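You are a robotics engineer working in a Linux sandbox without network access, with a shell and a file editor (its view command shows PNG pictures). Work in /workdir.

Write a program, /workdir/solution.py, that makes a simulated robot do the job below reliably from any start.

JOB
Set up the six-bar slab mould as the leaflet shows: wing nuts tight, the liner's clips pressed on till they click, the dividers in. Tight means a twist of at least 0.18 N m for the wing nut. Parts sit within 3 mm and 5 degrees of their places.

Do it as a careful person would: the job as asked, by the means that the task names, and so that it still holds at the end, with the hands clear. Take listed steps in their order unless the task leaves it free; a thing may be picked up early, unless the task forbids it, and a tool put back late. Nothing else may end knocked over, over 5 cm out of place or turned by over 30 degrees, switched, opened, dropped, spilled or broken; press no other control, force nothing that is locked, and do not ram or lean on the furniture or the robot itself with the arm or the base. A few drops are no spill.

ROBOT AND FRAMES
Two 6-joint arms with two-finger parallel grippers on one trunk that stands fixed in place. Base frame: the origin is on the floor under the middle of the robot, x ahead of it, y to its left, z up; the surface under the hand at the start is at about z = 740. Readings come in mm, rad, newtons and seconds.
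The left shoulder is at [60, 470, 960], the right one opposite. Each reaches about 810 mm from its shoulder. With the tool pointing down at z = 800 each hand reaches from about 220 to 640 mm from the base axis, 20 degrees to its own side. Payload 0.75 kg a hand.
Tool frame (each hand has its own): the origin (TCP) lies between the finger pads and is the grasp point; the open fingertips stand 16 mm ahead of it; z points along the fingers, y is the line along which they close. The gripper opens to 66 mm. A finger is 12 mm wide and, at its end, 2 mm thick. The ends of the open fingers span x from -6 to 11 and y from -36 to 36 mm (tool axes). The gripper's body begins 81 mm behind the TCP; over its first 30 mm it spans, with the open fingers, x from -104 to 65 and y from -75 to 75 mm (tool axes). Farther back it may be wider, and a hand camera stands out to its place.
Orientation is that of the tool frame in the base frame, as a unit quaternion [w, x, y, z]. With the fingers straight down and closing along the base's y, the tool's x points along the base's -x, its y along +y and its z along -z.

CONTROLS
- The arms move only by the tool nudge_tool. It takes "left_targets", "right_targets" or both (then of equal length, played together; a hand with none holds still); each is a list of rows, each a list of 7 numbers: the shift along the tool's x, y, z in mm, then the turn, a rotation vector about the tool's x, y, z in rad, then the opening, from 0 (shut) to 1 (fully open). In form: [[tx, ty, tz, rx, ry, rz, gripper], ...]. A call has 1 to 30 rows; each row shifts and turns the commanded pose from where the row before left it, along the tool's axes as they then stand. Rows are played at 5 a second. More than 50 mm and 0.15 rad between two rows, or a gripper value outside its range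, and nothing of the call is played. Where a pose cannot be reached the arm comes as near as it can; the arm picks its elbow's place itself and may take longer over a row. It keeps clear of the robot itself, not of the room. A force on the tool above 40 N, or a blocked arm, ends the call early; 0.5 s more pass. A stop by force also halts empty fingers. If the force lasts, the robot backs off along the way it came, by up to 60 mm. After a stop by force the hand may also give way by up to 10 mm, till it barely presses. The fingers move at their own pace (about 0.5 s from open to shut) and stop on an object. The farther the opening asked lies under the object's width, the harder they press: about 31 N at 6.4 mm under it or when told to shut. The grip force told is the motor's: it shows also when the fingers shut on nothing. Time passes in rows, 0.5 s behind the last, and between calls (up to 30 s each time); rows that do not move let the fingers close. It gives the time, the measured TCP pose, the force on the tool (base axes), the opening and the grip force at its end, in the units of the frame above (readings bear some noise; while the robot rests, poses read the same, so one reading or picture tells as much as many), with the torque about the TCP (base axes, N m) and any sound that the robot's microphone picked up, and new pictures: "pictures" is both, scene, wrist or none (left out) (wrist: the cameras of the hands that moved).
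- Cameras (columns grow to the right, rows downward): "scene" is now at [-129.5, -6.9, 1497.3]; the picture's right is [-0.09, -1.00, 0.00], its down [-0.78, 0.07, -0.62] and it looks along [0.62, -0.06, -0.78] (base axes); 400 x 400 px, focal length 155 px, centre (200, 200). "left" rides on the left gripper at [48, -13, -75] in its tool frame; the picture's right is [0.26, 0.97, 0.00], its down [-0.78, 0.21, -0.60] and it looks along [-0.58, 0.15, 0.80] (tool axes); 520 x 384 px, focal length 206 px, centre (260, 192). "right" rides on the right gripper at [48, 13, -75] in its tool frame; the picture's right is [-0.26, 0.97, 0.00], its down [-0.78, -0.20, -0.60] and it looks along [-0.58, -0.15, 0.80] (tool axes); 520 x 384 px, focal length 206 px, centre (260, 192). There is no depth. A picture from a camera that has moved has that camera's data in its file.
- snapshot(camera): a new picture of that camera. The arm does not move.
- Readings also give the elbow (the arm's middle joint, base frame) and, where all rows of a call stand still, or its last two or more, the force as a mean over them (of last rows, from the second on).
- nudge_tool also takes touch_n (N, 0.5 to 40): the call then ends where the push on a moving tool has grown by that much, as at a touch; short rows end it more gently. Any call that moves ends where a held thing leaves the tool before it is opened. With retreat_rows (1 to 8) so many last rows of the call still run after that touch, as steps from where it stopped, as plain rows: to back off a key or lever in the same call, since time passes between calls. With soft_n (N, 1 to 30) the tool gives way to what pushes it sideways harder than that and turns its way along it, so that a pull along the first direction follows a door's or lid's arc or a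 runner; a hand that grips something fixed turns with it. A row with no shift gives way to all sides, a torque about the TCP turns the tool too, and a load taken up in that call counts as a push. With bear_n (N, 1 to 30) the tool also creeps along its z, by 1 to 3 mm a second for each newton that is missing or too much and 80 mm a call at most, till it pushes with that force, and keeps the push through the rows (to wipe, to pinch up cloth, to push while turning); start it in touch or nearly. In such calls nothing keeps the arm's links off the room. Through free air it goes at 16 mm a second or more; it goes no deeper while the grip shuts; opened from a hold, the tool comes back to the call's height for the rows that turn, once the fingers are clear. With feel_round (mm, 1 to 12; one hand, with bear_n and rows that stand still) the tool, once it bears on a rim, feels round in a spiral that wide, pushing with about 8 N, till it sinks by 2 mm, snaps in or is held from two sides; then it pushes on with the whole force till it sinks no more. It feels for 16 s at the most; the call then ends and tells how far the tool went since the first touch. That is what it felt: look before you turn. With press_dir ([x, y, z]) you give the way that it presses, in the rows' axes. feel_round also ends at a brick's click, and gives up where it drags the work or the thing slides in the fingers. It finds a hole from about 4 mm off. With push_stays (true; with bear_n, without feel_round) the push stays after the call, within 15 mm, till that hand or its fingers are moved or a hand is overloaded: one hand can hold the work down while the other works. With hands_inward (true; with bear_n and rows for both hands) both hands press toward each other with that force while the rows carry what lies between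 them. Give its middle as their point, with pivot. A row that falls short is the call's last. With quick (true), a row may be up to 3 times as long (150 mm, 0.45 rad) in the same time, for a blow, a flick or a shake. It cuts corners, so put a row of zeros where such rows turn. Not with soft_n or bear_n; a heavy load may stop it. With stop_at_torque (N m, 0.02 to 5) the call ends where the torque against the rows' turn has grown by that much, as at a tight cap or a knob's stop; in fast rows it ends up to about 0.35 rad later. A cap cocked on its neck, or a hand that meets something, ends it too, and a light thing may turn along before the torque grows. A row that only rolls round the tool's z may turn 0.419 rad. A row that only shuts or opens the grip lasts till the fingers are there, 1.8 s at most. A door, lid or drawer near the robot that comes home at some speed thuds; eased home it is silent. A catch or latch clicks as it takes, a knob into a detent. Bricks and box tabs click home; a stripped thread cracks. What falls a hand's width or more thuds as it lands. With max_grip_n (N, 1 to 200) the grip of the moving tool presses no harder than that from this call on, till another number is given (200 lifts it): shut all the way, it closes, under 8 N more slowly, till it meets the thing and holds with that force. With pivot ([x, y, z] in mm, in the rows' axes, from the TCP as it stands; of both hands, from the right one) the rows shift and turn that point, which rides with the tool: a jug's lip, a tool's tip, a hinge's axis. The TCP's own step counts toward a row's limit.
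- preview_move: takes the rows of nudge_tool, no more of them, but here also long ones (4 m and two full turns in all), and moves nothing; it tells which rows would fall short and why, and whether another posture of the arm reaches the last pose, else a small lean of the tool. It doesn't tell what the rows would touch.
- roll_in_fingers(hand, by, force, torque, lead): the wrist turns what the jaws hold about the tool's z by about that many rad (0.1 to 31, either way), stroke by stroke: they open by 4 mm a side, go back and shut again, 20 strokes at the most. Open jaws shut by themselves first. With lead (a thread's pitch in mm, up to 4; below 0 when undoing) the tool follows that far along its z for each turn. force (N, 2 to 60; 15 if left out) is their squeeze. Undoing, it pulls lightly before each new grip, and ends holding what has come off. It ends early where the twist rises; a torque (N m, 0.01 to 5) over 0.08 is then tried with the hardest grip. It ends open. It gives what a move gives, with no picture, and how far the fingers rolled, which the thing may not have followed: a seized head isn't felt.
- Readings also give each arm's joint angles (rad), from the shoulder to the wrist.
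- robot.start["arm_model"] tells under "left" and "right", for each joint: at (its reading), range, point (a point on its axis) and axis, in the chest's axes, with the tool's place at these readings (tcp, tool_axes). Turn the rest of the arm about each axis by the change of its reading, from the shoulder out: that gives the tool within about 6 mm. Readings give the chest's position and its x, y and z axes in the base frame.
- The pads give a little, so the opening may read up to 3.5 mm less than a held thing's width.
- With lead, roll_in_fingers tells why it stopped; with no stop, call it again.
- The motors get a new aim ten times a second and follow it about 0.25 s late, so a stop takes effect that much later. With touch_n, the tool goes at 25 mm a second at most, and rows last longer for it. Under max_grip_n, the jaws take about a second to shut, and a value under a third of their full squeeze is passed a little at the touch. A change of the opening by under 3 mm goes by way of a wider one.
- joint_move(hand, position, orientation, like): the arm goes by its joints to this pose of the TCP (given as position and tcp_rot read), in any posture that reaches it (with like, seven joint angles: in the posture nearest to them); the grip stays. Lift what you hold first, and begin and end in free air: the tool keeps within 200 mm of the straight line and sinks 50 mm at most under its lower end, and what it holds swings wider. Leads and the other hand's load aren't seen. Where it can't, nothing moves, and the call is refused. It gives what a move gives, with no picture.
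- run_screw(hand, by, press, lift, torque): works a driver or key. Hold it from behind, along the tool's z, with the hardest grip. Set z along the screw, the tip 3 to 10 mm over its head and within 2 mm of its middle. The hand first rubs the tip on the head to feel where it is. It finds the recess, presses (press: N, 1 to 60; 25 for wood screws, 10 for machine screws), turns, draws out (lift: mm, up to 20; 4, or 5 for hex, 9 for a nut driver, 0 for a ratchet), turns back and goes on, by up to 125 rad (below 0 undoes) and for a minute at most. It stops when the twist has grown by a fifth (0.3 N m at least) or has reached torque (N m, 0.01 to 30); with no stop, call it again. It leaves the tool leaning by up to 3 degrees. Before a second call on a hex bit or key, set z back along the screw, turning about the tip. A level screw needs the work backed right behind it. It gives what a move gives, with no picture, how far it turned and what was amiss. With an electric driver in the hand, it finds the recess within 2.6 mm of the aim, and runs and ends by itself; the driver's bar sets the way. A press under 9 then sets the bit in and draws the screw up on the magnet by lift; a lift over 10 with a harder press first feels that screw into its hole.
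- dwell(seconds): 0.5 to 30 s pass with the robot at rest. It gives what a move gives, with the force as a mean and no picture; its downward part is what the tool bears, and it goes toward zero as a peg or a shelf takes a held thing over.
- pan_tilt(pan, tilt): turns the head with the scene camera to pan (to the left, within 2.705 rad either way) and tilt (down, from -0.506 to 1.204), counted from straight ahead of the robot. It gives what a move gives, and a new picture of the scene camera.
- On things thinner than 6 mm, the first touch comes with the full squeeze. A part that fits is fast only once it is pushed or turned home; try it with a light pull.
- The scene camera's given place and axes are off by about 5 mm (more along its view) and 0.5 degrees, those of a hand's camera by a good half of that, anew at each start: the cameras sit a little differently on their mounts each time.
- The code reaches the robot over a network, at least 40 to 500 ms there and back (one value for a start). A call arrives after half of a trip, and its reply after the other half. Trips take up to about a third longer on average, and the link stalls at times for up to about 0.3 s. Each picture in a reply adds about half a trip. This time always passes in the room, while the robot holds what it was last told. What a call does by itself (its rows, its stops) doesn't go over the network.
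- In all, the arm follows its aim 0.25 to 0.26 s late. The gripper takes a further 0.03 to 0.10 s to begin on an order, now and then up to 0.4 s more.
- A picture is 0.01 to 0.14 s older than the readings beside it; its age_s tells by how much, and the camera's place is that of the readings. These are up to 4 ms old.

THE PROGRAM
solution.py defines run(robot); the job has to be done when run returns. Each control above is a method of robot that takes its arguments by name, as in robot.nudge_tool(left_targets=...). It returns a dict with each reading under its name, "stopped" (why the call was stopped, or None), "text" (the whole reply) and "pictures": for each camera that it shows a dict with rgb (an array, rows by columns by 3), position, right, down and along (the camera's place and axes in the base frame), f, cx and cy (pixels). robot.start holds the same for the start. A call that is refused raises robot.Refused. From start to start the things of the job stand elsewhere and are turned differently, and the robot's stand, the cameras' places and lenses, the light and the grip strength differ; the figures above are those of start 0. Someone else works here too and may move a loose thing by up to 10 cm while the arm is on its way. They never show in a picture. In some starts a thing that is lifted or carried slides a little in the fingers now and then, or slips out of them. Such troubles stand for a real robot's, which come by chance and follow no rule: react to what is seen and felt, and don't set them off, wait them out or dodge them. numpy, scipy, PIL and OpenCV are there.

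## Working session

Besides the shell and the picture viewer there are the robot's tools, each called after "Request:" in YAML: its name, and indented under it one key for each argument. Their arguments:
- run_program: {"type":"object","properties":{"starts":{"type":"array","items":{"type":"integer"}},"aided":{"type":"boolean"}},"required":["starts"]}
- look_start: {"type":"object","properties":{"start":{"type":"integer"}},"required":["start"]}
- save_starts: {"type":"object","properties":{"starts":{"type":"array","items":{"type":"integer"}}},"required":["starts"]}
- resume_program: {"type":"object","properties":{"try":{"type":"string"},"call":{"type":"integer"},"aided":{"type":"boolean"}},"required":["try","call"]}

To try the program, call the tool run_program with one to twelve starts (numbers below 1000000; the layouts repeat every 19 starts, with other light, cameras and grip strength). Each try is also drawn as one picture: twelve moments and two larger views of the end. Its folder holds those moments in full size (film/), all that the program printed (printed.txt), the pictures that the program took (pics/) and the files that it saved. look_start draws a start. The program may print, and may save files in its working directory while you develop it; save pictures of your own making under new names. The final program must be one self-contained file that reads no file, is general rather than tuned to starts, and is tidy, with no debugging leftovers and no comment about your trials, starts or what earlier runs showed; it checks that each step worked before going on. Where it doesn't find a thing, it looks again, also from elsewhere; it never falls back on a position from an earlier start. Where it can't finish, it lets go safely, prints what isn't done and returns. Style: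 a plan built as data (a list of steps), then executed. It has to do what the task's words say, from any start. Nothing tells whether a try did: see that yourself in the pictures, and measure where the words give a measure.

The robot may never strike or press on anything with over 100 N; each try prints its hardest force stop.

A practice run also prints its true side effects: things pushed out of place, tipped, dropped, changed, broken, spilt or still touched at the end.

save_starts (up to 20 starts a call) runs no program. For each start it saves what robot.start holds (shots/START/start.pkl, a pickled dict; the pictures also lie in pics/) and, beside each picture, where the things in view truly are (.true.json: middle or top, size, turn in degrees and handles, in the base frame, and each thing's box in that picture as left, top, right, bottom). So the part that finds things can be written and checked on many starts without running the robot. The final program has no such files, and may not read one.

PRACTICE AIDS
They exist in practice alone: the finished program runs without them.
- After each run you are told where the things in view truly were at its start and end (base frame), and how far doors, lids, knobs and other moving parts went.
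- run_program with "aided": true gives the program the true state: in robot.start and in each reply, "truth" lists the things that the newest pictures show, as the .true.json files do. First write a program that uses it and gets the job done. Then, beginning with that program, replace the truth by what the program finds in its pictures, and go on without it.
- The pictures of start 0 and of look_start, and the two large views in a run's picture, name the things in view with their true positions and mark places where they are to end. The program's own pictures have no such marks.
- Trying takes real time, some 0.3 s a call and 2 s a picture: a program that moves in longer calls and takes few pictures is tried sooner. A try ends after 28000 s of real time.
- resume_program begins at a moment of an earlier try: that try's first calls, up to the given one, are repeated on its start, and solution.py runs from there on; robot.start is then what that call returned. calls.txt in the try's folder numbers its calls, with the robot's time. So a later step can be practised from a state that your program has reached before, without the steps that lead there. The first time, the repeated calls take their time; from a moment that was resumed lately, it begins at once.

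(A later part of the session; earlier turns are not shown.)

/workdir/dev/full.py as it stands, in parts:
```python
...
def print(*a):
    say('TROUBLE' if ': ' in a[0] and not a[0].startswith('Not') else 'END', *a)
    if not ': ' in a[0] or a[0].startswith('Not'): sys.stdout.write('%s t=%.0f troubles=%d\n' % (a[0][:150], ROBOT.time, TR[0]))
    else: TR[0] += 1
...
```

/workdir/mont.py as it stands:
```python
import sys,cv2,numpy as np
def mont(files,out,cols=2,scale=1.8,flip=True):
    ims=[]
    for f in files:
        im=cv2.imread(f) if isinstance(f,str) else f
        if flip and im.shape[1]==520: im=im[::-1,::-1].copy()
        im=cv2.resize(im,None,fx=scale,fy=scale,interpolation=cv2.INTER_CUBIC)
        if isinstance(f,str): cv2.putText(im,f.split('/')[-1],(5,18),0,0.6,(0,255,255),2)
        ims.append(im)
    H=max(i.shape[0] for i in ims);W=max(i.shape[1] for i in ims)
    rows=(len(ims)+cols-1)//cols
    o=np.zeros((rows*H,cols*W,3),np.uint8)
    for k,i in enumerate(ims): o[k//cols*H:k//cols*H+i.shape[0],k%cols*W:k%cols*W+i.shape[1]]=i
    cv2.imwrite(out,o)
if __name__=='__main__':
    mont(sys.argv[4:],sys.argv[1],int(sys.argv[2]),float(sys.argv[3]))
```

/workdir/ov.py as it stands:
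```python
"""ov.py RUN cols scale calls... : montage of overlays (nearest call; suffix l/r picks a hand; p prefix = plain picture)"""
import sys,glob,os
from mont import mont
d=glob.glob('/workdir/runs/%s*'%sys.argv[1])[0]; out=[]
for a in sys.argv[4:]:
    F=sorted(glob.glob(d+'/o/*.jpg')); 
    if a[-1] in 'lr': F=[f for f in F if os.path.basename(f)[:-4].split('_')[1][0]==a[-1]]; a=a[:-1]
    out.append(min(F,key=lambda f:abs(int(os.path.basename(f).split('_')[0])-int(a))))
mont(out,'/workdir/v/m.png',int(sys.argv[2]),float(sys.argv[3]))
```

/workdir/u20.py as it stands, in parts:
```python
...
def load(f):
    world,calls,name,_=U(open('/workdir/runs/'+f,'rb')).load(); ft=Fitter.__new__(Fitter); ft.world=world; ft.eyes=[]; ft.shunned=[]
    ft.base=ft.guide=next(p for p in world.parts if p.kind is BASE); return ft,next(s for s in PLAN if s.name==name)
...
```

```bash
cd /workdir && export OMP_NUM_THREADS=1 && cat > u24.py <<'E'
import pickle,sys,numpy as np
np.set_printoptions(precision=3,suppress=True,linewidth=200)
f=open('runs/%s/plays.pkl'%sys.argv[1],'rb')
while True:
    try: r=pickle.load(f)
    except EOFError: break
    if int(sys.argv[2])<=r[1]<=int(sys.argv[3]): print(r[0],r[1],r[-1],r[-2],'\n  q0',r[2],'\n  goal',r[3][-1],len(r[3]),'\n  end',r[5])
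E
python3 u24.py 051_start45 76 82; sed -n 74,84p runs/051_start45/calls.txt; python3 ov.py 051_start45 3 0.6 76l 77l 84l; grep -h '40 N' runs/0[34]*/log.txt | grep '!!' | cut -c1-100
```

```text
left 76 follow None 
  q0 [ 0.192  0.526  1.821  0.211  1.19  -2.077] 
  goal [-0.128  0.279  2.352  0.857  0.707 -2.377] 7 
  end [-0.133  0.283  2.352  0.859  0.708 -2.384]
left 77 line_up None 
  q0 [-0.133  0.283  2.352  0.859  0.708 -2.384] 
  goal [-0.1    0.348  2.347  0.93   0.668 -2.45 ] 1 
  end [-0.101  0.352  2.346  0.929  0.672 -2.449]
left 78 close_on None 
  q0 [-0.101  0.352  2.346  0.929  0.672 -2.449] 
  goal [-0.059  0.421  2.345  1.034  0.611 -2.531] 3 
  end [-0.062  0.42   2.346  1.023  0.616 -2.527]
left 82 let_go None 
  q0 [-0.065  0.42   2.348  1.031  0.617 -2.532] 
  goal [-0.145  0.285  2.347  0.857  0.727 -2.399] 3 
  end [-0.147  0.289  2.346  0.857  0.729 -2.396]
74 190.4 s nudge_tool
75 193.7 s nudge_tool
76 198.8 s nudge_tool
77 200.2 s nudge_tool
78 202.1 s nudge_tool
79 203.0 s nudge_tool
80 203.9 s joint_move
81 205.2 s nudge_tool
82 206.5 s nudge_tool
83 209.8 s nudge_tool
84 214.8 s nudge_tool
   !! 190 nudge_tool stops so far: 1, the hardest at 40 N | stopped in row 1 (left hand): the force 
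   !! 191 joint_move stops so far: 1, the hardest at 40 N
   !! 192 nudge_tool stops so far: 1, the hardest at 40 N
   !! 193 nudge_tool stops so far: 1, the hardest at 40 N
   !! 194 nudge_tool stops so far: 1, the hardest at 40 N
   !! 195 nudge_tool stops so far: 1, the hardest at 40 N
   !! 196 nudge_tool stops so far: 1, the hardest at 40 N
   !! 197 nudge_tool stops so far: 1, the hardest at 40 N
   !! 198 nudge_tool stops so far: 1, the hardest at 40 N
   !! 199 nudge_tool stops so far: 1, the hardest at 40 N
   !! 200 nudge_tool stops so far: 1, the hardest at 40 N
   !! 201 nudge_tool stops so far: 1, the hardest at 40 N
   !! 202 nudge_tool stops so far: 1, the hardest at 40 N
   !! 203 nudge_tool stops so far: 1, the hardest at 40 N
   !! 204 nudge_tool stops so far: 1, the hardest at 40 N
   !! 205 nudge_tool stops so far: 1, the hardest at 40 N
   !! 206 nudge_tool stops so far: 1, the hardest at 40 N
   !! 207 nudge_tool stops so far: 1, the hardest at 40 N
   !! 208 nudge_tool stops so far: 1, the hardest at 40 N
   !! 209 nudge_tool stops so far: 1, the hardest at 40 N
   !! 210 nudge_tool stops so far: 1, the hardest at 40 N
   !! 211 nudge_tool stops so far: 1, the hardest at 40 N
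   !! 212 nudge_tool stops so far: 1, the hardest at 40 N
   !! 213 nudge_tool stops so far: 1, the hardest at 40 N
   !! 214 nudge_tool stops so far: 1, the hardest at 40 N
   !! 215 nudge_tool stops so far: 1, the hardest at 40 N
   !! 216 nudge_tool stops so far: 1, the hardest at 40 N
   !! 217 nudge_tool stops so far: 1, the hardest at 40 N
   !! 218 nudge_tool stops so far: 1, the hardest at 40 N
   !! 219 nudge_tool stops so far: 1, the hardest at 40 N
   !! 220 nudge_tool stops so far: 1, the hardest at 40 N
   !! 221 nudge_tool stops so far: 1, the hardest at 40 N
   !! 222 nudge_tool stops so far: 1, the hardest at 40 N
   !! 223 nudge_tool stops so far: 1, the hardest at 40 N
   !! 224 nudge_tool stops so far: 1, the hardest at 40 N
   !! 225 nudge_tool stops so far: 1, the hardest at 40 N
   !! 226 nudge_tool stops so far: 1, the hardest at 40 N
   !! 227 nudge_tool stops so far: 1, the hardest at 40 N
   !! 228 nudge_tool stops so far: 1, the hardest at 40 N
   !! 229 nudge_tool stops so far: 1, the hardest at 40 N
   !! 230 nudge_tool stops so far: 1, the hardest at 40 N
   !! 231 nudge_tool stops so far: 1, the hardest at 40 N
   !! 232 nudge_tool stops so far: 1, the hardest at 40 N
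   !! 233 nudge_tool stops so far: 1, the hardest at 40 N
   !! 234 nudge_tool stops so far: 1, the hardest at 40 N
   !! 235 nudge_tool stops so far: 1, the hardest at 40 N
   !! 236 nudge_tool stops so far: 1, the hardest at 40 N
   !! 237 nudge_tool stops so far: 1, the hardest at 40 N
   !! 238 nudge_tool stops so far: 1, the hardest at 40 N
   !! 239 nudge_tool stops so far: 1, the hardest at 40 N
   !! 240 nudge_tool stops so far: 1, the hardest at 40 N
   !! 241 nudge_tool stops so far: 1, the hardest at 40 N
   !! 242 nudge_tool stops so far: 1, the hardest at 40 N
   !! 243 nudge_tool stops so far: 1, the hardest at 40 N
   !! 244 nudge_tool stops so far: 1, the hardest at 40 N
   !! 245 nudge_tool stops so far: 1, the hardest at 40 N
   !! 246 nudge_tool stops so far: 1, the hardest at 40 N
   !! 247 nudge_tool stops so far: 1, the hardest at 40 N
   !! 248 nudge_tool stops so far: 1, the hardest at 40 N
   !! 249 nudge_tool stops so far: 1, the hardest at 40 N
   !! 250 nudge_tool stops so far: 1, the hardest at 40 N
   !! 251 nudge_tool stops so far: 1, the hardest at 40 N
   !! 252 nudge_tool stops so far: 1, the hardest at 40 N
   !! 253 nudge_tool stops so far: 1, the hardest at 40 N
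   !! 254 nudge_tool stops so far: 1, the hardest at 40 N
   !! 255 nudge_tool stops so far: 1, the hardest at 40 N
   !! 256 nudge_tool stops so far: 1, the hardest at 40 N
   !! 257 nudge_tool stops so far: 1, the hardest at 40 N
   !! 258 nudge_tool stops so far: 1, the hardest at 40 N
   !! 259 nudge_tool stops so far: 1, the hardest at 40 N | stopped in row 18 (right hand): the torq
   !! 260 joint_move stops so far: 1, the hardest at 40 N
   !! 261 nudge_tool stops so far: 1, the hardest at 40 N
   !! 262 nudge_tool stops so far: 1, the hardest at 40 N
   !! 263 nudge_tool stops so far: 1, the hardest at 40 N
   !! 264 nudge_tool stops so far: 1, the hardest at 40 N
   !! 265 nudge_tool stops so far: 1, the hardest at 40 N
   !! 266 nudge_tool stops so far: 1, the hardest at 40 N
   !! 267 nudge_tool stops so far: 1, the hardest at 40 N
   !! 268 nudge_tool stops so far: 1, the hardest at 40 N
   !! 269 nudge_tool stops so far: 1, the hardest at 40 N
   !! 270 nudge_tool stops so far: 1, the hardest at 40 N
   !! 271 nudge_tool stops so far: 1, the hardest at 40 N
   !! 272 nudge_tool stops so far: 1, the hardest at 40 N
   !! 273 nudge_tool stops so far: 1, the hardest at 40 N
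   !! 274 nudge_tool stops so far: 1, the hardest at 40 N
   !! 275 nudge_tool stops so far: 1, the hardest at 40 N
   !! 276 nudge_tool stops so far: 1, the hardest at 40 N
   !! 277 nudge_tool stops so far: 1, the hardest at 40 N
   !! 278 nudge_tool stops so far: 1, the hardest at 40 N
   !! 279 nudge_tool stops so far: 1, the hardest at 40 N
   !! 280 nudge_tool stops so far: 1, the hardest at 40 N
   !! 281 nudge_tool stops so far: 1, the hardest at 40 N
   !! 282 nudge_tool stops so far: 1, the hardest at 40 N
   !! 283 nudge_tool stops so far: 1, the hardest at 40 N
   !! 284 nudge_tool stops so far: 1, the hardest at 40 N
   !! 285 nudge_tool stops so far: 1, the hardest at 40 N
   !! 286 nudge_tool stops so far: 1, the hardest at 40 N
   !! 287 nudge_tool stops so far: 1, the hardest at 40 N
   !! 288 nudge_tool stops so far: 1, the hardest at 40 N
   !! 289 nudge_tool stops so far: 1, the hardest at 40 N
   !! 290 nudge_tool stops so far: 1, the hardest at 40 N
   !! 291 nudge_tool stops so far: 1, the hardest at 40 N
   !! 292 nudge_tool stops so far: 1, the hardest at 40 N
   !! 293 nudge_tool stops so far: 1, the hardest at 40 N
   !! 294 nudge_tool stops so far: 1, the hardest at 40 N
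   !! 295 nudge_tool stops so far: 1, the hardest at 40 N
   !! 296 nudge_tool stops so far: 1, the hardest at 40 N
   !! 297 nudge_tool stops so far: 1, the hardest at 40 N
   !! 298 nudge_tool stops so far: 1, the hardest at 40 N
   !! 299 nudge_tool stops so far: 1, the hardest at 40 N
   !! 300 nudge_tool stops so far: 1, the hardest at 40 N
   !! 301 nudge_tool stops so far: 1, the hardest at 40 N
   !! 302 nudge_tool stops so far: 1, the hardest at 40 N
   !! 303 nudge_tool stops so far: 1, the hardest at 40 N
   !! 304 nudge_tool stops so far: 1, the hardest at 40 N
   !! 305 nudge_tool stops so far: 1, the hardest at 40 N
   !! 306 nudge_tool stops so far: 1, the hardest at 40 N
   !! 307 nudge_tool stops so far: 1, the hardest at 40 N
   !! 308 nudge_tool stops so far: 1, the hardest at 40 N
   !! 309 nudge_tool stops so far: 1, the hardest at 40 N
   !! 310 nudge_tool stops so far: 1, the hardest at 40 N
   !! 311 nudge_tool stops so far: 1, the hardest at 40 N
   !! 312 nudge_tool stops so far: 1, the hardest at 40 N
   !! 313 nudge_tool stops so far: 1, the hardest at 40 N
   !! 314 nudge_tool stops so far: 1, the hardest at 40 N
   !! 315 nudge_tool stops so far: 1, the hardest at 40 N
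   !! 316 nudge_tool stops so far: 1, the hardest at 40 N
   !! 317 nudge_tool stops so far: 1, the hardest at 40 N
   !! 318 nudge_tool stops so far: 1, the hardest at 40 N
   !! 319 nudge_tool stops so far: 1, the hardest at 40 N
   !! 320 nudge_tool stops so far: 1, the hardest at 40 N
   !! 321 nudge_tool stops so far: 1, the hardest at 40 N
   !! 322 nudge_tool stops so far: 1, the hardest at 40 N
   !! 323 nudge_tool stops so far: 1, the hardest at 40 N
   !! 324 nudge_tool stops so far: 1, the hardest at 40 N
   !! 325 nudge_tool stops so far: 1, the hardest at 40 N
   !! 326 nudge_tool stops so far: 1, the hardest at 40 N
   !! 327 nudge_tool stops so far: 1, the hardest at 40 N | stopped in row 14 (left hand): the torqu
   !! 328 joint_move stops so far: 1, the hardest at 40 N
   !! 329 nudge_tool stops so far: 1, the hardest at 40 N
   !! 330 nudge_tool stops so far: 1, the hardest at 40 N
   !! 331 nudge_tool stops so far: 1, the hardest at 40 N
   !! 332 nudge_tool stops so far: 1, the hardest at 40 N
   !! 333 nudge_tool stops so far: 1, the hardest at 40 N
   !! 334 nudge_tool stops so far: 1, the hardest at 40 N
   !! 335 nudge_tool stops so far: 1, the hardest at 40 N
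   !! 336 nudge_tool stops so far: 1, the hardest at 40 N
   !! 337 nudge_tool stops so far: 1, the hardest at 40 N
   !! 338 nudge_tool stops so far: 1, the hardest at 40 N
   !! 339 nudge_tool stops so far: 1, the hardest at 40 N
   !! 340 nudge_tool stops so far: 1, the hardest at 40 N
   !! 341 nudge_tool stops so far: 1, the hardest at 40 N
   !! 342 nudge_tool stops so far: 1, the hardest at 40 N
   !! 343 nudge_tool stops so far: 1, the hardest at 40 N
   !! 344 nudge_tool stops so far: 1, the hardest at 40 N
   !! 345 nudge_tool stops so far: 1, the hardest at 40 N
   !! 346 nudge_tool stops so far: 1, the hardest at 40 N
   !! 347 nudge_tool stops so far: 1, the hardest at 40 N
   !! 348 nudge_tool stops so far: 1, the hardest at 40 N
   !! 349 nudge_tool stops so far: 1, the hardest at 40 N
   !! 350 nudge_tool stops so far: 1, the hardest at 40 N
   !! 351 nudge_tool stops so far: 1, the hardest at 40 N
   !! 352 nudge_tool stops so far: 1, the hardest at 40 N
   !! 353 nudge_tool stops so far: 1, the hardest at 40 N
   !! 354 nudge_tool stops so far: 1, the hardest at 40 N
   !! 355 nudge_tool stops so far: 1, the hardest at 40 N
   !! 356 nudge_tool stops so far: 1, the hardest at 40 N
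   !! 357 nudge_tool stops so far: 1, the hardest at 40 N
   !! 358 nudge_tool stops so far: 1, the hardest at 40 N
   !! 359 nudge_tool stops so far: 1, the hardest at 40 N
   !! 360 nudge_tool stops so far: 1, the hardest at 40 N
   !! 361 nudge_tool stops so far: 1, the hardest at 40 N
   !! 362 nudge_tool stops so far: 1, the hardest at 40 N
   !! 363 nudge_tool stops so far: 1, the hardest at 40 N
   !! 364 nudge_tool stops so far: 1, the hardest at 40 N
   !! 365 nudge_tool stops so far: 1, the hardest at 40 N
   !! 366 nudge_tool stops so far: 1, the hardest at 40 N
   !! 367 nudge_tool stops so far: 1, the hardest at 40 N
   !! 368 nudge_tool stops so far: 1, the hardest at 40 N
   !! 369 nudge_tool stops so far: 1, the hardest at 40 N
   !! 370 nudge_tool stops so far: 1, the hardest at 40 N
   !! 371 nudge_tool stops so far: 1, the hardest at 40 N
   !! 372 nudge_tool stops so far: 1, the hardest at 40 N
   !! 373 nudge_tool stops so far: 1, the hardest at 40 N
   !! 374 nudge_tool stops so far: 1, the hardest at 40 N
   !! 375 nudge_tool stops so far: 1, the hardest at 40 N
   !! 376 nudge_tool stops so far: 1, the hardest at 40 N
   !! 377 nudge_tool stops so far: 1, the hardest at 40 N
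   !! 378 nudge_tool stops so far: 1, the hardest at 40 N
   !! 379 nudge_tool stops so far: 1, the hardest at 40 N
   !! 380 nudge_tool stops so far: 1, the hardest at 40 N
   !! 381 nudge_tool stops so far: 1, the hardest at 40 N
   !! 382 nudge_tool stops so far: 1, the hardest at 40 N
   !! 383 nudge_tool stops so far: 1, the hardest at 40 N
   !! 384 nudge_tool stops so far: 1, the hardest at 40 N
   !! 385 nudge_tool stops so far: 1, the hardest at 40 N
   !! 386 nudge_tool stops so far: 1, the hardest at 40 N
   !! 387 nudge_tool stops so far: 1, the hardest at 40 N
   !! 388 nudge_tool stops so far: 1, the hardest at 40 N
   !! 389 nudge_tool stops so far: 1, the hardest at 40 N
   !! 390 nudge_tool stops so far: 1, the hardest at 40 N
   !! 391 nudge_tool stops so far: 1, the hardest at 40 N
   !! 392 nudge_tool stops so far: 1, the hardest at 40 N
   !! 393 nudge_tool stops so far: 1, the hardest at 40 N
   !! 394 nudge_tool stops so far: 1, the hardest at 40 N
   !! 395 nudge_tool stops so far: 1, the hardest at 40 N
   !! 396 nudge_tool stops so far: 1, the hardest at 40 N
   !! 397 nudge_tool stops so far: 1, the hardest at 40 N
   !! 398 nudge_tool stops so far: 1, the hardest at 40 N
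   !! 399 nudge_tool stops so far: 1, the hardest at 40 N
   !! 400 nudge_tool stops so far: 1, the hardest at 40 N
   !! 401 nudge_tool stops so far: 1, the hardest at 40 N
   !! 402 nudge_tool stops so far: 1, the hardest at 40 N
   !! 403 nudge_tool stops so far: 1, the hardest at 40 N
   !! 404 nudge_tool stops so far: 1, the hardest at 40 N | stopped in row 7 (right hand): the held 
   !! 405 joint_move stops so far: 1, the hardest at 40 N
   !! 406 nudge_tool stops so far: 1, the hardest at 40 N
   !! 407 nudge_tool stops so far: 1, the hardest at 40 N
   !! 408 nudge_tool stops so far: 1, the hardest at 40 N
   !! 409 nudge_tool stops so far: 1, the hardest at 40 N
   !! 410 nudge_tool stops so far: 1, the hardest at 40 N | stopped in row 6 (right hand): the held 
   !! 411 joint_move stops so far: 1, the hardest at 40 N
   !! 412 nudge_tool stops so far: 1, the hardest at 40 N
   !! 413 nudge_tool stops so far: 1, the hardest at 40 N
   !! 414 nudge_tool stops so far: 1, the hardest at 40 N
   !! 415 nudge_tool stops so far: 1, the hardest at 40 N
   !! 416 nudge_tool stops so far: 1, the hardest at 40 N
   !! 417 nudge_tool stops so far: 1, the hardest at 40 N
   !! 418 nudge_tool stops so far: 1, the hardest at 40 N
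   !! 419 nudge_tool stops so far: 1, the hardest at 40 N
   !! 420 nudge_tool stops so far: 1, the hardest at 40 N
   !! 421 nudge_tool stops so far: 1, the hardest at 40 N
   !! 422 nudge_tool stops so far: 1, the hardest at 40 N
   !! 423 nudge_tool stops so far: 1, the hardest at 40 N
   !! 424 nudge_tool stops so far: 1, the hardest at 40 N
   !! 425 nudge_tool stops so far: 1, the hardest at 40 N
   !! 426 nudge_tool stops so far: 1, the hardest at 40 N
   !! 427 nudge_tool stops so far: 1, the hardest at 40 N
   !! 428 nudge_tool stops so far: 1, the hardest at 40 N
< truncated lines 267-387 >
...t 40 N
   !! 593 nudge_tool stops so far: 2, the hardest at 40 N
   !! 594 nudge_tool stops so far: 2, the hardest at 40 N
   !! 595 nudge_tool stops so far: 2, the hardest at 40 N
   !! 596 nudge_tool stops so far: 2, the hardest at 40 N
   !! 597 nudge_tool stops so far: 2, the hardest at 40 N
   !! 598 nudge_tool stops so far: 2, the hardest at 40 N
   !! 599 nudge_tool stops so far: 2, the hardest at 40 N
   !! 600 nudge_tool stops so far: 2, the hardest at 40 N
   !! 601 nudge_tool heard: snap | stops so far: 2, the hardest at 40 N
   !! 602 nudge_tool stops so far: 2, the hardest at 40 N
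   !! 603 nudge_tool stops so far: 2, the hardest at 40 N
   !! 604 nudge_tool stops so far: 2, the hardest at 40 N
   !! 605 nudge_tool stops so far: 2, the hardest at 40 N
   !! 607 nudge_tool stops so far: 2, the hardest at 40 N
   !! 608 nudge_tool stops so far: 2, the hardest at 40 N
   !! 609 nudge_tool stops so far: 2, the hardest at 40 N
   !! 610 nudge_tool stops so far: 2, the hardest at 40 N
   !! 611 nudge_tool stops so far: 2, the hardest at 40 N
   !! 612 nudge_tool stops so far: 2, the hardest at 40 N
   !! 613 nudge_tool stops so far: 2, the hardest at 40 N
   !! 614 nudge_tool stops so far: 2, the hardest at 40 N
   !! 615 nudge_tool stops so far: 2, the hardest at 40 N
   !! 616 nudge_tool stops so far: 2, the hardest at 40 N
   !! 617 nudge_tool stops so far: 2, the hardest at 40 N
   !! 618 nudge_tool stops so far: 2, the hardest at 40 N
   !! 619 nudge_tool stops so far: 2, the hardest at 40 N
   !! 620 nudge_tool stops so far: 2, the hardest at 40 N
   !! 621 nudge_tool stops so far: 2, the hardest at 40 N
   !! 622 nudge_tool stops so far: 2, the hardest at 40 N
   !! 623 nudge_tool stops so far: 2, the hardest at 40 N
   !! 624 nudge_tool stops so far: 2, the hardest at 40 N
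   !! 626 nudge_tool stops so far: 2, the hardest at 40 N
   !! 628 nudge_tool stops so far: 2, the hardest at 40 N
   !! 629 nudge_tool stops so far: 2, the hardest at 40 N
   !! 631 nudge_tool stops so far: 2, the hardest at 40 N
   !! 633 nudge_tool stops so far: 2, the hardest at 40 N
   !! 635 nudge_tool stops so far: 2, the hardest at 40 N
   !! 638 nudge_tool stops so far: 2, the hardest at 40 N
   !! 641 nudge_tool stops so far: 2, the hardest at 40 N
   !! 643 nudge_tool stops so far: 2, the hardest at 40 N
   !! 646 nudge_tool stops so far: 2, the hardest at 40 N
   !! 649 nudge_tool stops so far: 2, the hardest at 40 N
   !! 651 nudge_tool stops so far: 2, the hardest at 40 N
   !! 653 nudge_tool stops so far: 2, the hardest at 40 N
   !! 655 nudge_tool stops so far: 2, the hardest at 40 N
   !! 658 nudge_tool heard: snap | stops so far: 2, the hardest at 40 N
   !! 659 nudge_tool stops so far: 2, the hardest at 40 N
   !! 660 nudge_tool stops so far: 2, the hardest at 40 N
   !! 661 nudge_tool stops so far: 2, the hardest at 40 N
   !! 663 nudge_tool stops so far: 2, the hardest at 40 N
   !! 664 nudge_tool stops so far: 2, the hardest at 40 N
   !! 665 nudge_tool stops so far: 2, the hardest at 40 N
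   !! 666 nudge_tool stops so far: 2, the hardest at 40 N
   !! 667 nudge_tool stops so far: 2, the hardest at 40 N
   !! 668 nudge_tool stops so far: 2, the hardest at 40 N
   !! 669 nudge_tool stops so far: 2, the hardest at 40 N
   !! 670 nudge_tool stops so far: 2, the hardest at 40 N
   !! 671 nudge_tool stops so far: 2, the hardest at 40 N
   !! 672 nudge_tool stops so far: 2, the hardest at 40 N
   !! 673 nudge_tool stops so far: 2, the hardest at 40 N
   !! 675 nudge_tool stops so far: 2, the hardest at 40 N
   !! 677 nudge_tool stops so far: 2, the hardest at 40 N
   !! 678 nudge_tool stops so far: 2, the hardest at 40 N
   !! 680 nudge_tool stops so far: 2, the hardest at 40 N
   !! 682 nudge_tool stops so far: 2, the hardest at 40 N
   !! 684 nudge_tool stops so far: 2, the hardest at 40 N
   !! 687 nudge_tool stops so far: 2, the hardest at 40 N
   !! 690 nudge_tool stops so far: 2, the hardest at 40 N
   !! 692 nudge_tool stops so far: 2, the hardest at 40 N
   !! 694 nudge_tool stops so far: 2, the hardest at 40 N
   !! 696 nudge_tool stops so far: 2, the hardest at 40 N
   !! 699 nudge_tool stops so far: 2, the hardest at 40 N
   !! 702 nudge_tool stops so far: 2, the hardest at 40 N
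   !! 704 nudge_tool stops so far: 2, the hardest at 40 N
   !! 706 nudge_tool stops so far: 2, the hardest at 40 N
   !! 708 nudge_tool stops so far: 2, the hardest at 40 N
   !! 711 nudge_tool stops so far: 2, the hardest at 40 N
   !! 714 nudge_tool stops so far: 2, the hardest at 40 N
   !! 716 nudge_tool stops so far: 2, the hardest at 40 N
   !! 718 nudge_tool stops so far: 2, the hardest at 40 N
   !! 720 nudge_tool stops so far: 2, the hardest at 40 N
   !! 723 nudge_tool stops so far: 2, the hardest at 40 N
   !! 726 nudge_tool stops so far: 2, the hardest at 40 N
   !! 727 nudge_tool stops so far: 2, the hardest at 40 N
   !! 728 nudge_tool stops so far: 2, the hardest at 40 N
   !! 729 nudge_tool stops so far: 2, the hardest at 40 N
   !! 730 nudge_tool stops so far: 2, the hardest at 40 N
   !! 731 nudge_tool stops so far: 2, the hardest at 40 N
   !! 733 nudge_tool stops so far: 2, the hardest at 40 N
   !! 735 nudge_tool stops so far: 2, the hardest at 40 N
   !! 736 nudge_tool stops so far: 2, the hardest at 40 N
   !! 738 nudge_tool stops so far: 2, the hardest at 40 N
   !! 740 nudge_tool stops so far: 2, the hardest at 40 N
   !! 742 nudge_tool stops so far: 2, the hardest at 40 N
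   !! 745 nudge_tool stops so far: 2, the hardest at 40 N
   !! 748 nudge_tool stops so far: 2, the hardest at 40 N
   !! 750 nudge_tool stops so far: 2, the hardest at 40 N
   !! 752 nudge_tool stops so far: 2, the hardest at 40 N
   !! 754 nudge_tool stops so far: 2, the hardest at 40 N
   !! 757 nudge_tool stops so far: 2, the hardest at 40 N
   !! 760 nudge_tool stops so far: 2, the hardest at 40 N
   !! 762 nudge_tool stops so far: 2, the hardest at 40 N
   !! 764 nudge_tool stops so far: 2, the hardest at 40 N
   !! 766 nudge_tool stops so far: 2, the hardest at 40 N
   !! 769 nudge_tool stops so far: 2, the hardest at 40 N
   !! 772 nudge_tool stops so far: 2, the hardest at 40 N
   !! 774 nudge_tool stops so far: 2, the hardest at 40 N
   !! 776 nudge_tool stops so far: 2, the hardest at 40 N
   !! 778 nudge_tool stops so far: 2, the hardest at 40 N
   !! 781 nudge_tool stops so far: 2, the hardest at 40 N
   !! 784 nudge_tool stops so far: 2, the hardest at 40 N
   !! 785 nudge_tool stops so far: 2, the hardest at 40 N
   !! 786 nudge_tool stops so far: 2, the hardest at 40 N
   !! 787 nudge_tool stops so far: 2, the hardest at 40 N
   !! 788 nudge_tool stops so far: 2, the hardest at 40 N
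   !! 789 nudge_tool stops so far: 2, the hardest at 40 N
   !! 791 nudge_tool stops so far: 2, the hardest at 40 N
   !! 793 nudge_tool stops so far: 2, the hardest at 40 N
   !! 794 nudge_tool stops so far: 2, the hardest at 40 N
   !! 796 nudge_tool stops so far: 2, the hardest at 40 N
   !! 798 nudge_tool stops so far: 2, the hardest at 40 N
   !! 800 nudge_tool stops so far: 2, the hardest at 40 N
   !! 803 nudge_tool stops so far: 2, the hardest at 40 N
   !! 806 nudge_tool stops so far: 2, the hardest at 40 N
   !! 808 nudge_tool stops so far: 2, the hardest at 40 N
   !! 810 nudge_tool stops so far: 2, the hardest at 40 N
   !! 812 nudge_tool stops so far: 2, the hardest at 40 N
   !! 815 nudge_tool stops so far: 2, the hardest at 40 N
   !! 818 nudge_tool stops so far: 2, the hardest at 40 N
   !! 820 nudge_tool stops so far: 2, the hardest at 40 N
   !! 822 nudge_tool stops so far: 2, the hardest at 40 N
   !! 824 nudge_tool stops so far: 2, the hardest at 40 N
   !! 827 nudge_tool stops so far: 2, the hardest at 40 N
   !! 830 nudge_tool stops so far: 2, the hardest at 40 N
   !! 832 nudge_tool stops so far: 2, the hardest at 40 N
   !! 834 nudge_tool stops so far: 2, the hardest at 40 N
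   !! 836 nudge_tool stops so far: 2, the hardest at 40 N
   !! 839 nudge_tool stops so far: 2, the hardest at 40 N
   !! 842 nudge_tool stops so far: 2, the hardest at 40 N
   !! 843 nudge_tool stops so far: 2, the hardest at 40 N
   !! 844 nudge_tool stops so far: 2, the hardest at 40 N
   !! 845 nudge_tool stops so far: 2, the hardest at 40 N
   !! 846 nudge_tool stops so far: 2, the hardest at 40 N
   !! 847 nudge_tool stops so far: 2, the hardest at 40 N
   !! 849 nudge_tool stops so far: 2, the hardest at 40 N
   !! 851 nudge_tool stops so far: 2, the hardest at 40 N
   !! 852 nudge_tool stops so far: 2, the hardest at 40 N
   !! 854 nudge_tool stops so far: 2, the hardest at 40 N
   !! 856 nudge_tool stops so far: 2, the hardest at 40 N
   !! 858 nudge_tool stops so far: 2, the hardest at 40 N
   !! 861 nudge_tool stops so far: 2, the hardest at 40 N
   !! 864 nudge_tool stops so far: 2, the hardest at 40 N
   !! 866 nudge_tool stops so far: 2, the hardest at 40 N
   !! 868 nudge_tool stops so far: 2, the hardest at 40 N
   !! 870 nudge_tool stops so far: 2, the hardest at 40 N
   !! 873 nudge_tool stops so far: 2, the hardest at 40 N
   !! 876 nudge_tool stops so far: 2, the hardest at 40 N
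   !! 878 nudge_tool stops so far: 2, the hardest at 40 N
   !! 880 nudge_tool stops so far: 2, the hardest at 40 N
   !! 882 nudge_tool stops so far: 2, the hardest at 40 N
   !! 885 nudge_tool stops so far: 2, the hardest at 40 N
   !! 888 nudge_tool stops so far: 2, the hardest at 40 N
   !! 890 nudge_tool stops so far: 2, the hardest at 40 N
   !! 892 nudge_tool stops so far: 2, the hardest at 40 N
   !! 894 nudge_tool stops so far: 2, the hardest at 40 N
   !! 897 nudge_tool stops so far: 2, the hardest at 40 N
   !! 900 nudge_tool stops so far: 2, the hardest at 40 N
   !! 901 nudge_tool stops so far: 2, the hardest at 40 N
   !! 902 nudge_tool stops so far: 2, the hardest at 40 N
   !! 903 nudge_tool stops so far: 2, the hardest at 40 N
   !! 904 nudge_tool stops so far: 2, the hardest at 40 N
   !! 905 nudge_tool stops so far: 2, the hardest at 40 N
   !! 907 nudge_tool stops so far: 2, the hardest at 40 N
   !! 909 nudge_tool stops so far: 2, the hardest at 40 N
   !! 910 nudge_tool stops so far: 2, the hardest at 40 N
   !! 912 nudge_tool stops so far: 2, the hardest at 40 N
   !! 914 nudge_tool stops so far: 2, the hardest at 40 N
   !! 916 nudge_tool stops so far: 2, the hardest at 40 N
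   !! 919 nudge_tool stops so far: 2, the hardest at 40 N
   !! 922 nudge_tool stops so far: 2, the hardest at 40 N
   !! 924 nudge_tool stops so far: 2, the hardest at 40 N
   !! 926 nudge_tool stops so far: 2, the hardest at 40 N
   !! 928 nudge_tool stops so far: 2, the hardest at 40 N
   !! 931 nudge_tool stops so far: 2, the hardest at 40 N
   !! 934 nudge_tool stops so far: 2, the hardest at 40 N
   !! 936 nudge_tool stops so far: 2, the hardest at 40 N
   !! 938 nudge_tool stops so far: 2, the hardest at 40 N
   !! 940 nudge_tool stops so far: 2, the hardest at 40 N
   !! 943 nudge_tool stops so far: 2, the hardest at 40 N
   !! 946 nudge_tool stops so far: 2, the hardest at 40 N
   !! 948 nudge_tool stops so far: 2, the hardest at 40 N
   !! 950 nudge_tool stops so far: 2, the hardest at 40 N
   !! 952 nudge_tool stops so far: 2, the hardest at 40 N
   !! 955 nudge_tool stops so far: 2, the hardest at 40 N
   !! 958 nudge_tool stops so far: 2, the hardest at 40 N
   !! 959 nudge_tool stops so far: 2, the hardest at 40 N
   !! 960 nudge_tool stops so far: 2, the hardest at 40 N
   !! 961 nudge_tool stops so far: 2, the hardest at 40 N
   !! 962 nudge_tool stops so far: 2, the hardest at 40 N
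   !! 963 nudge_tool stops so far: 2, the hardest at 40 N
   !! 964 nudge_tool stops so far: 2, the hardest at 40 N
   !! 965 nudge_tool stops so far: 2, the hardest at 40 N
   !! 966 nudge_tool stops so far: 2, the hardest at 40 N
   !! 967 nudge_tool stops so far: 2, the hardest at 40 N
   !! 968 nudge_tool stops so far: 2, the hardest at 40 N
   !! 969 nudge_tool stops so far: 2, the hardest at 40 N
   !! 970 nudge_tool stops so far: 2, the hardest at 40 N
   !! 971 nudge_tool stops so far: 2, the hardest at 40 N
   !! 972 nudge_tool stops so far: 2, the hardest at 40 N
   !! 973 nudge_tool stops so far: 2, the hardest at 40 N
   !! 974 nudge_tool stops so far: 2, the hardest at 40 N
   !! 975 nudge_tool stops so far: 2, the hardest at 40 N
   !! 976 nudge_tool stops so far: 2, the hardest at 40 N
   !! 977 nudge_tool stops so far: 2, the hardest at 40 N
   !! 978 nudge_tool stops so far: 2, the hardest at 40 N
   !! 979 nudge_tool stops so far: 2, the hardest at 40 N
   !! 980 nudge_tool stops so far: 2, the hardest at 40 N
   !! 981 nudge_tool stops so far: 2, the hardest at 40 N
   !! 982 nudge_tool stops so far: 2, the hardest at 40 N
   !! 983 joint_move stops so far: 2, the hardest at 40 N
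   !! 984 nudge_tool stops so far: 2, the hardest at 40 N
   !! 985 nudge_tool stops so far: 2, the hardest at 40 N
   !! 986 nudge_tool stops so far: 2, the hardest at 40 N
   !! 987 nudge_tool stops so far: 2, the hardest at 40 N
   !! 989 nudge_tool stops so far: 2, the hardest at 40 N
   !! 990 nudge_tool stops so far: 2, the hardest at 40 N
   !! 991 nudge_tool stops so far: 2, the hardest at 40 N
   !! 992 nudge_tool stops so far: 2, the hardest at 40 N
   !! 994 nudge_tool stops so far: 2, the hardest at 40 N
   !! 995 nudge_tool stops so far: 2, the hardest at 40 N
   !! 996 nudge_tool stops so far: 2, the hardest at 40 N
   !! 997 nudge_tool stops so far: 2, the hardest at 40 N
   !! 998 nudge_tool stops so far: 2, the hardest at 40 N
   !! 999 nudge_tool stops so far: 2, the hardest at 40 N
   !! 1000 nudge_tool stops so far: 2, the hardest at 40 N
   !! 1001 nudge_tool stops so far: 2, the hardest at 40 N
   !! 1003 nudge_tool stops so far: 2, the hardest at 40 N
   !! 1004 nudge_tool stops so far: 2, the hardest at 40 N
   !! 1005 nudge_tool stops so far: 2, the hardest at 40 N
   !! 1006 nudge_tool stops so far: 2, the hardest at 40 N
   !! 1008 nudge_tool stops so far: 2, the hardest at 40 N
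   !! 1009 nudge_tool stops so far: 2, the hardest at 40 N
   !! 1010 nudge_tool stops so far: 2, the hardest at 40 N
   !! 1011 nudge_tool stops so far: 2, the hardest at 40 N
   !! 1012 nudge_tool stops so far: 2, the hardest at 40 N
   !! 1013 nudge_tool stops so far: 2, the hardest at 40 N
   !! 1014 nudge_tool stops so far: 2, the hardest at 40 N
   !! 1015 nudge_tool stops so far: 2, the hardest at 40 N
   !! 1016 nudge_tool stops so far: 2, the hardest at 40 N
   !! 1017 nudge_tool stops so far: 2, the hardest at 40 N
   !! 1018 nudge_tool stops so far: 2, the hardest at 40 N
   !! 1019 nudge_tool heard: snap | stops so far: 2, the hardest at 40 N
   !! 1020 nudge_tool stops so far: 2, the hardest at 40 N
   !! 1021 nudge_tool stops so far: 2, the hardest at 40 N
   !! 1022 nudge_tool stops so far: 2, the hardest at 40 N
   !! 1023 nudge_tool stops so far: 2, the hardest at 40 N
   !! 1024 nudge_tool stops so far: 2, the hardest at 40 N
```

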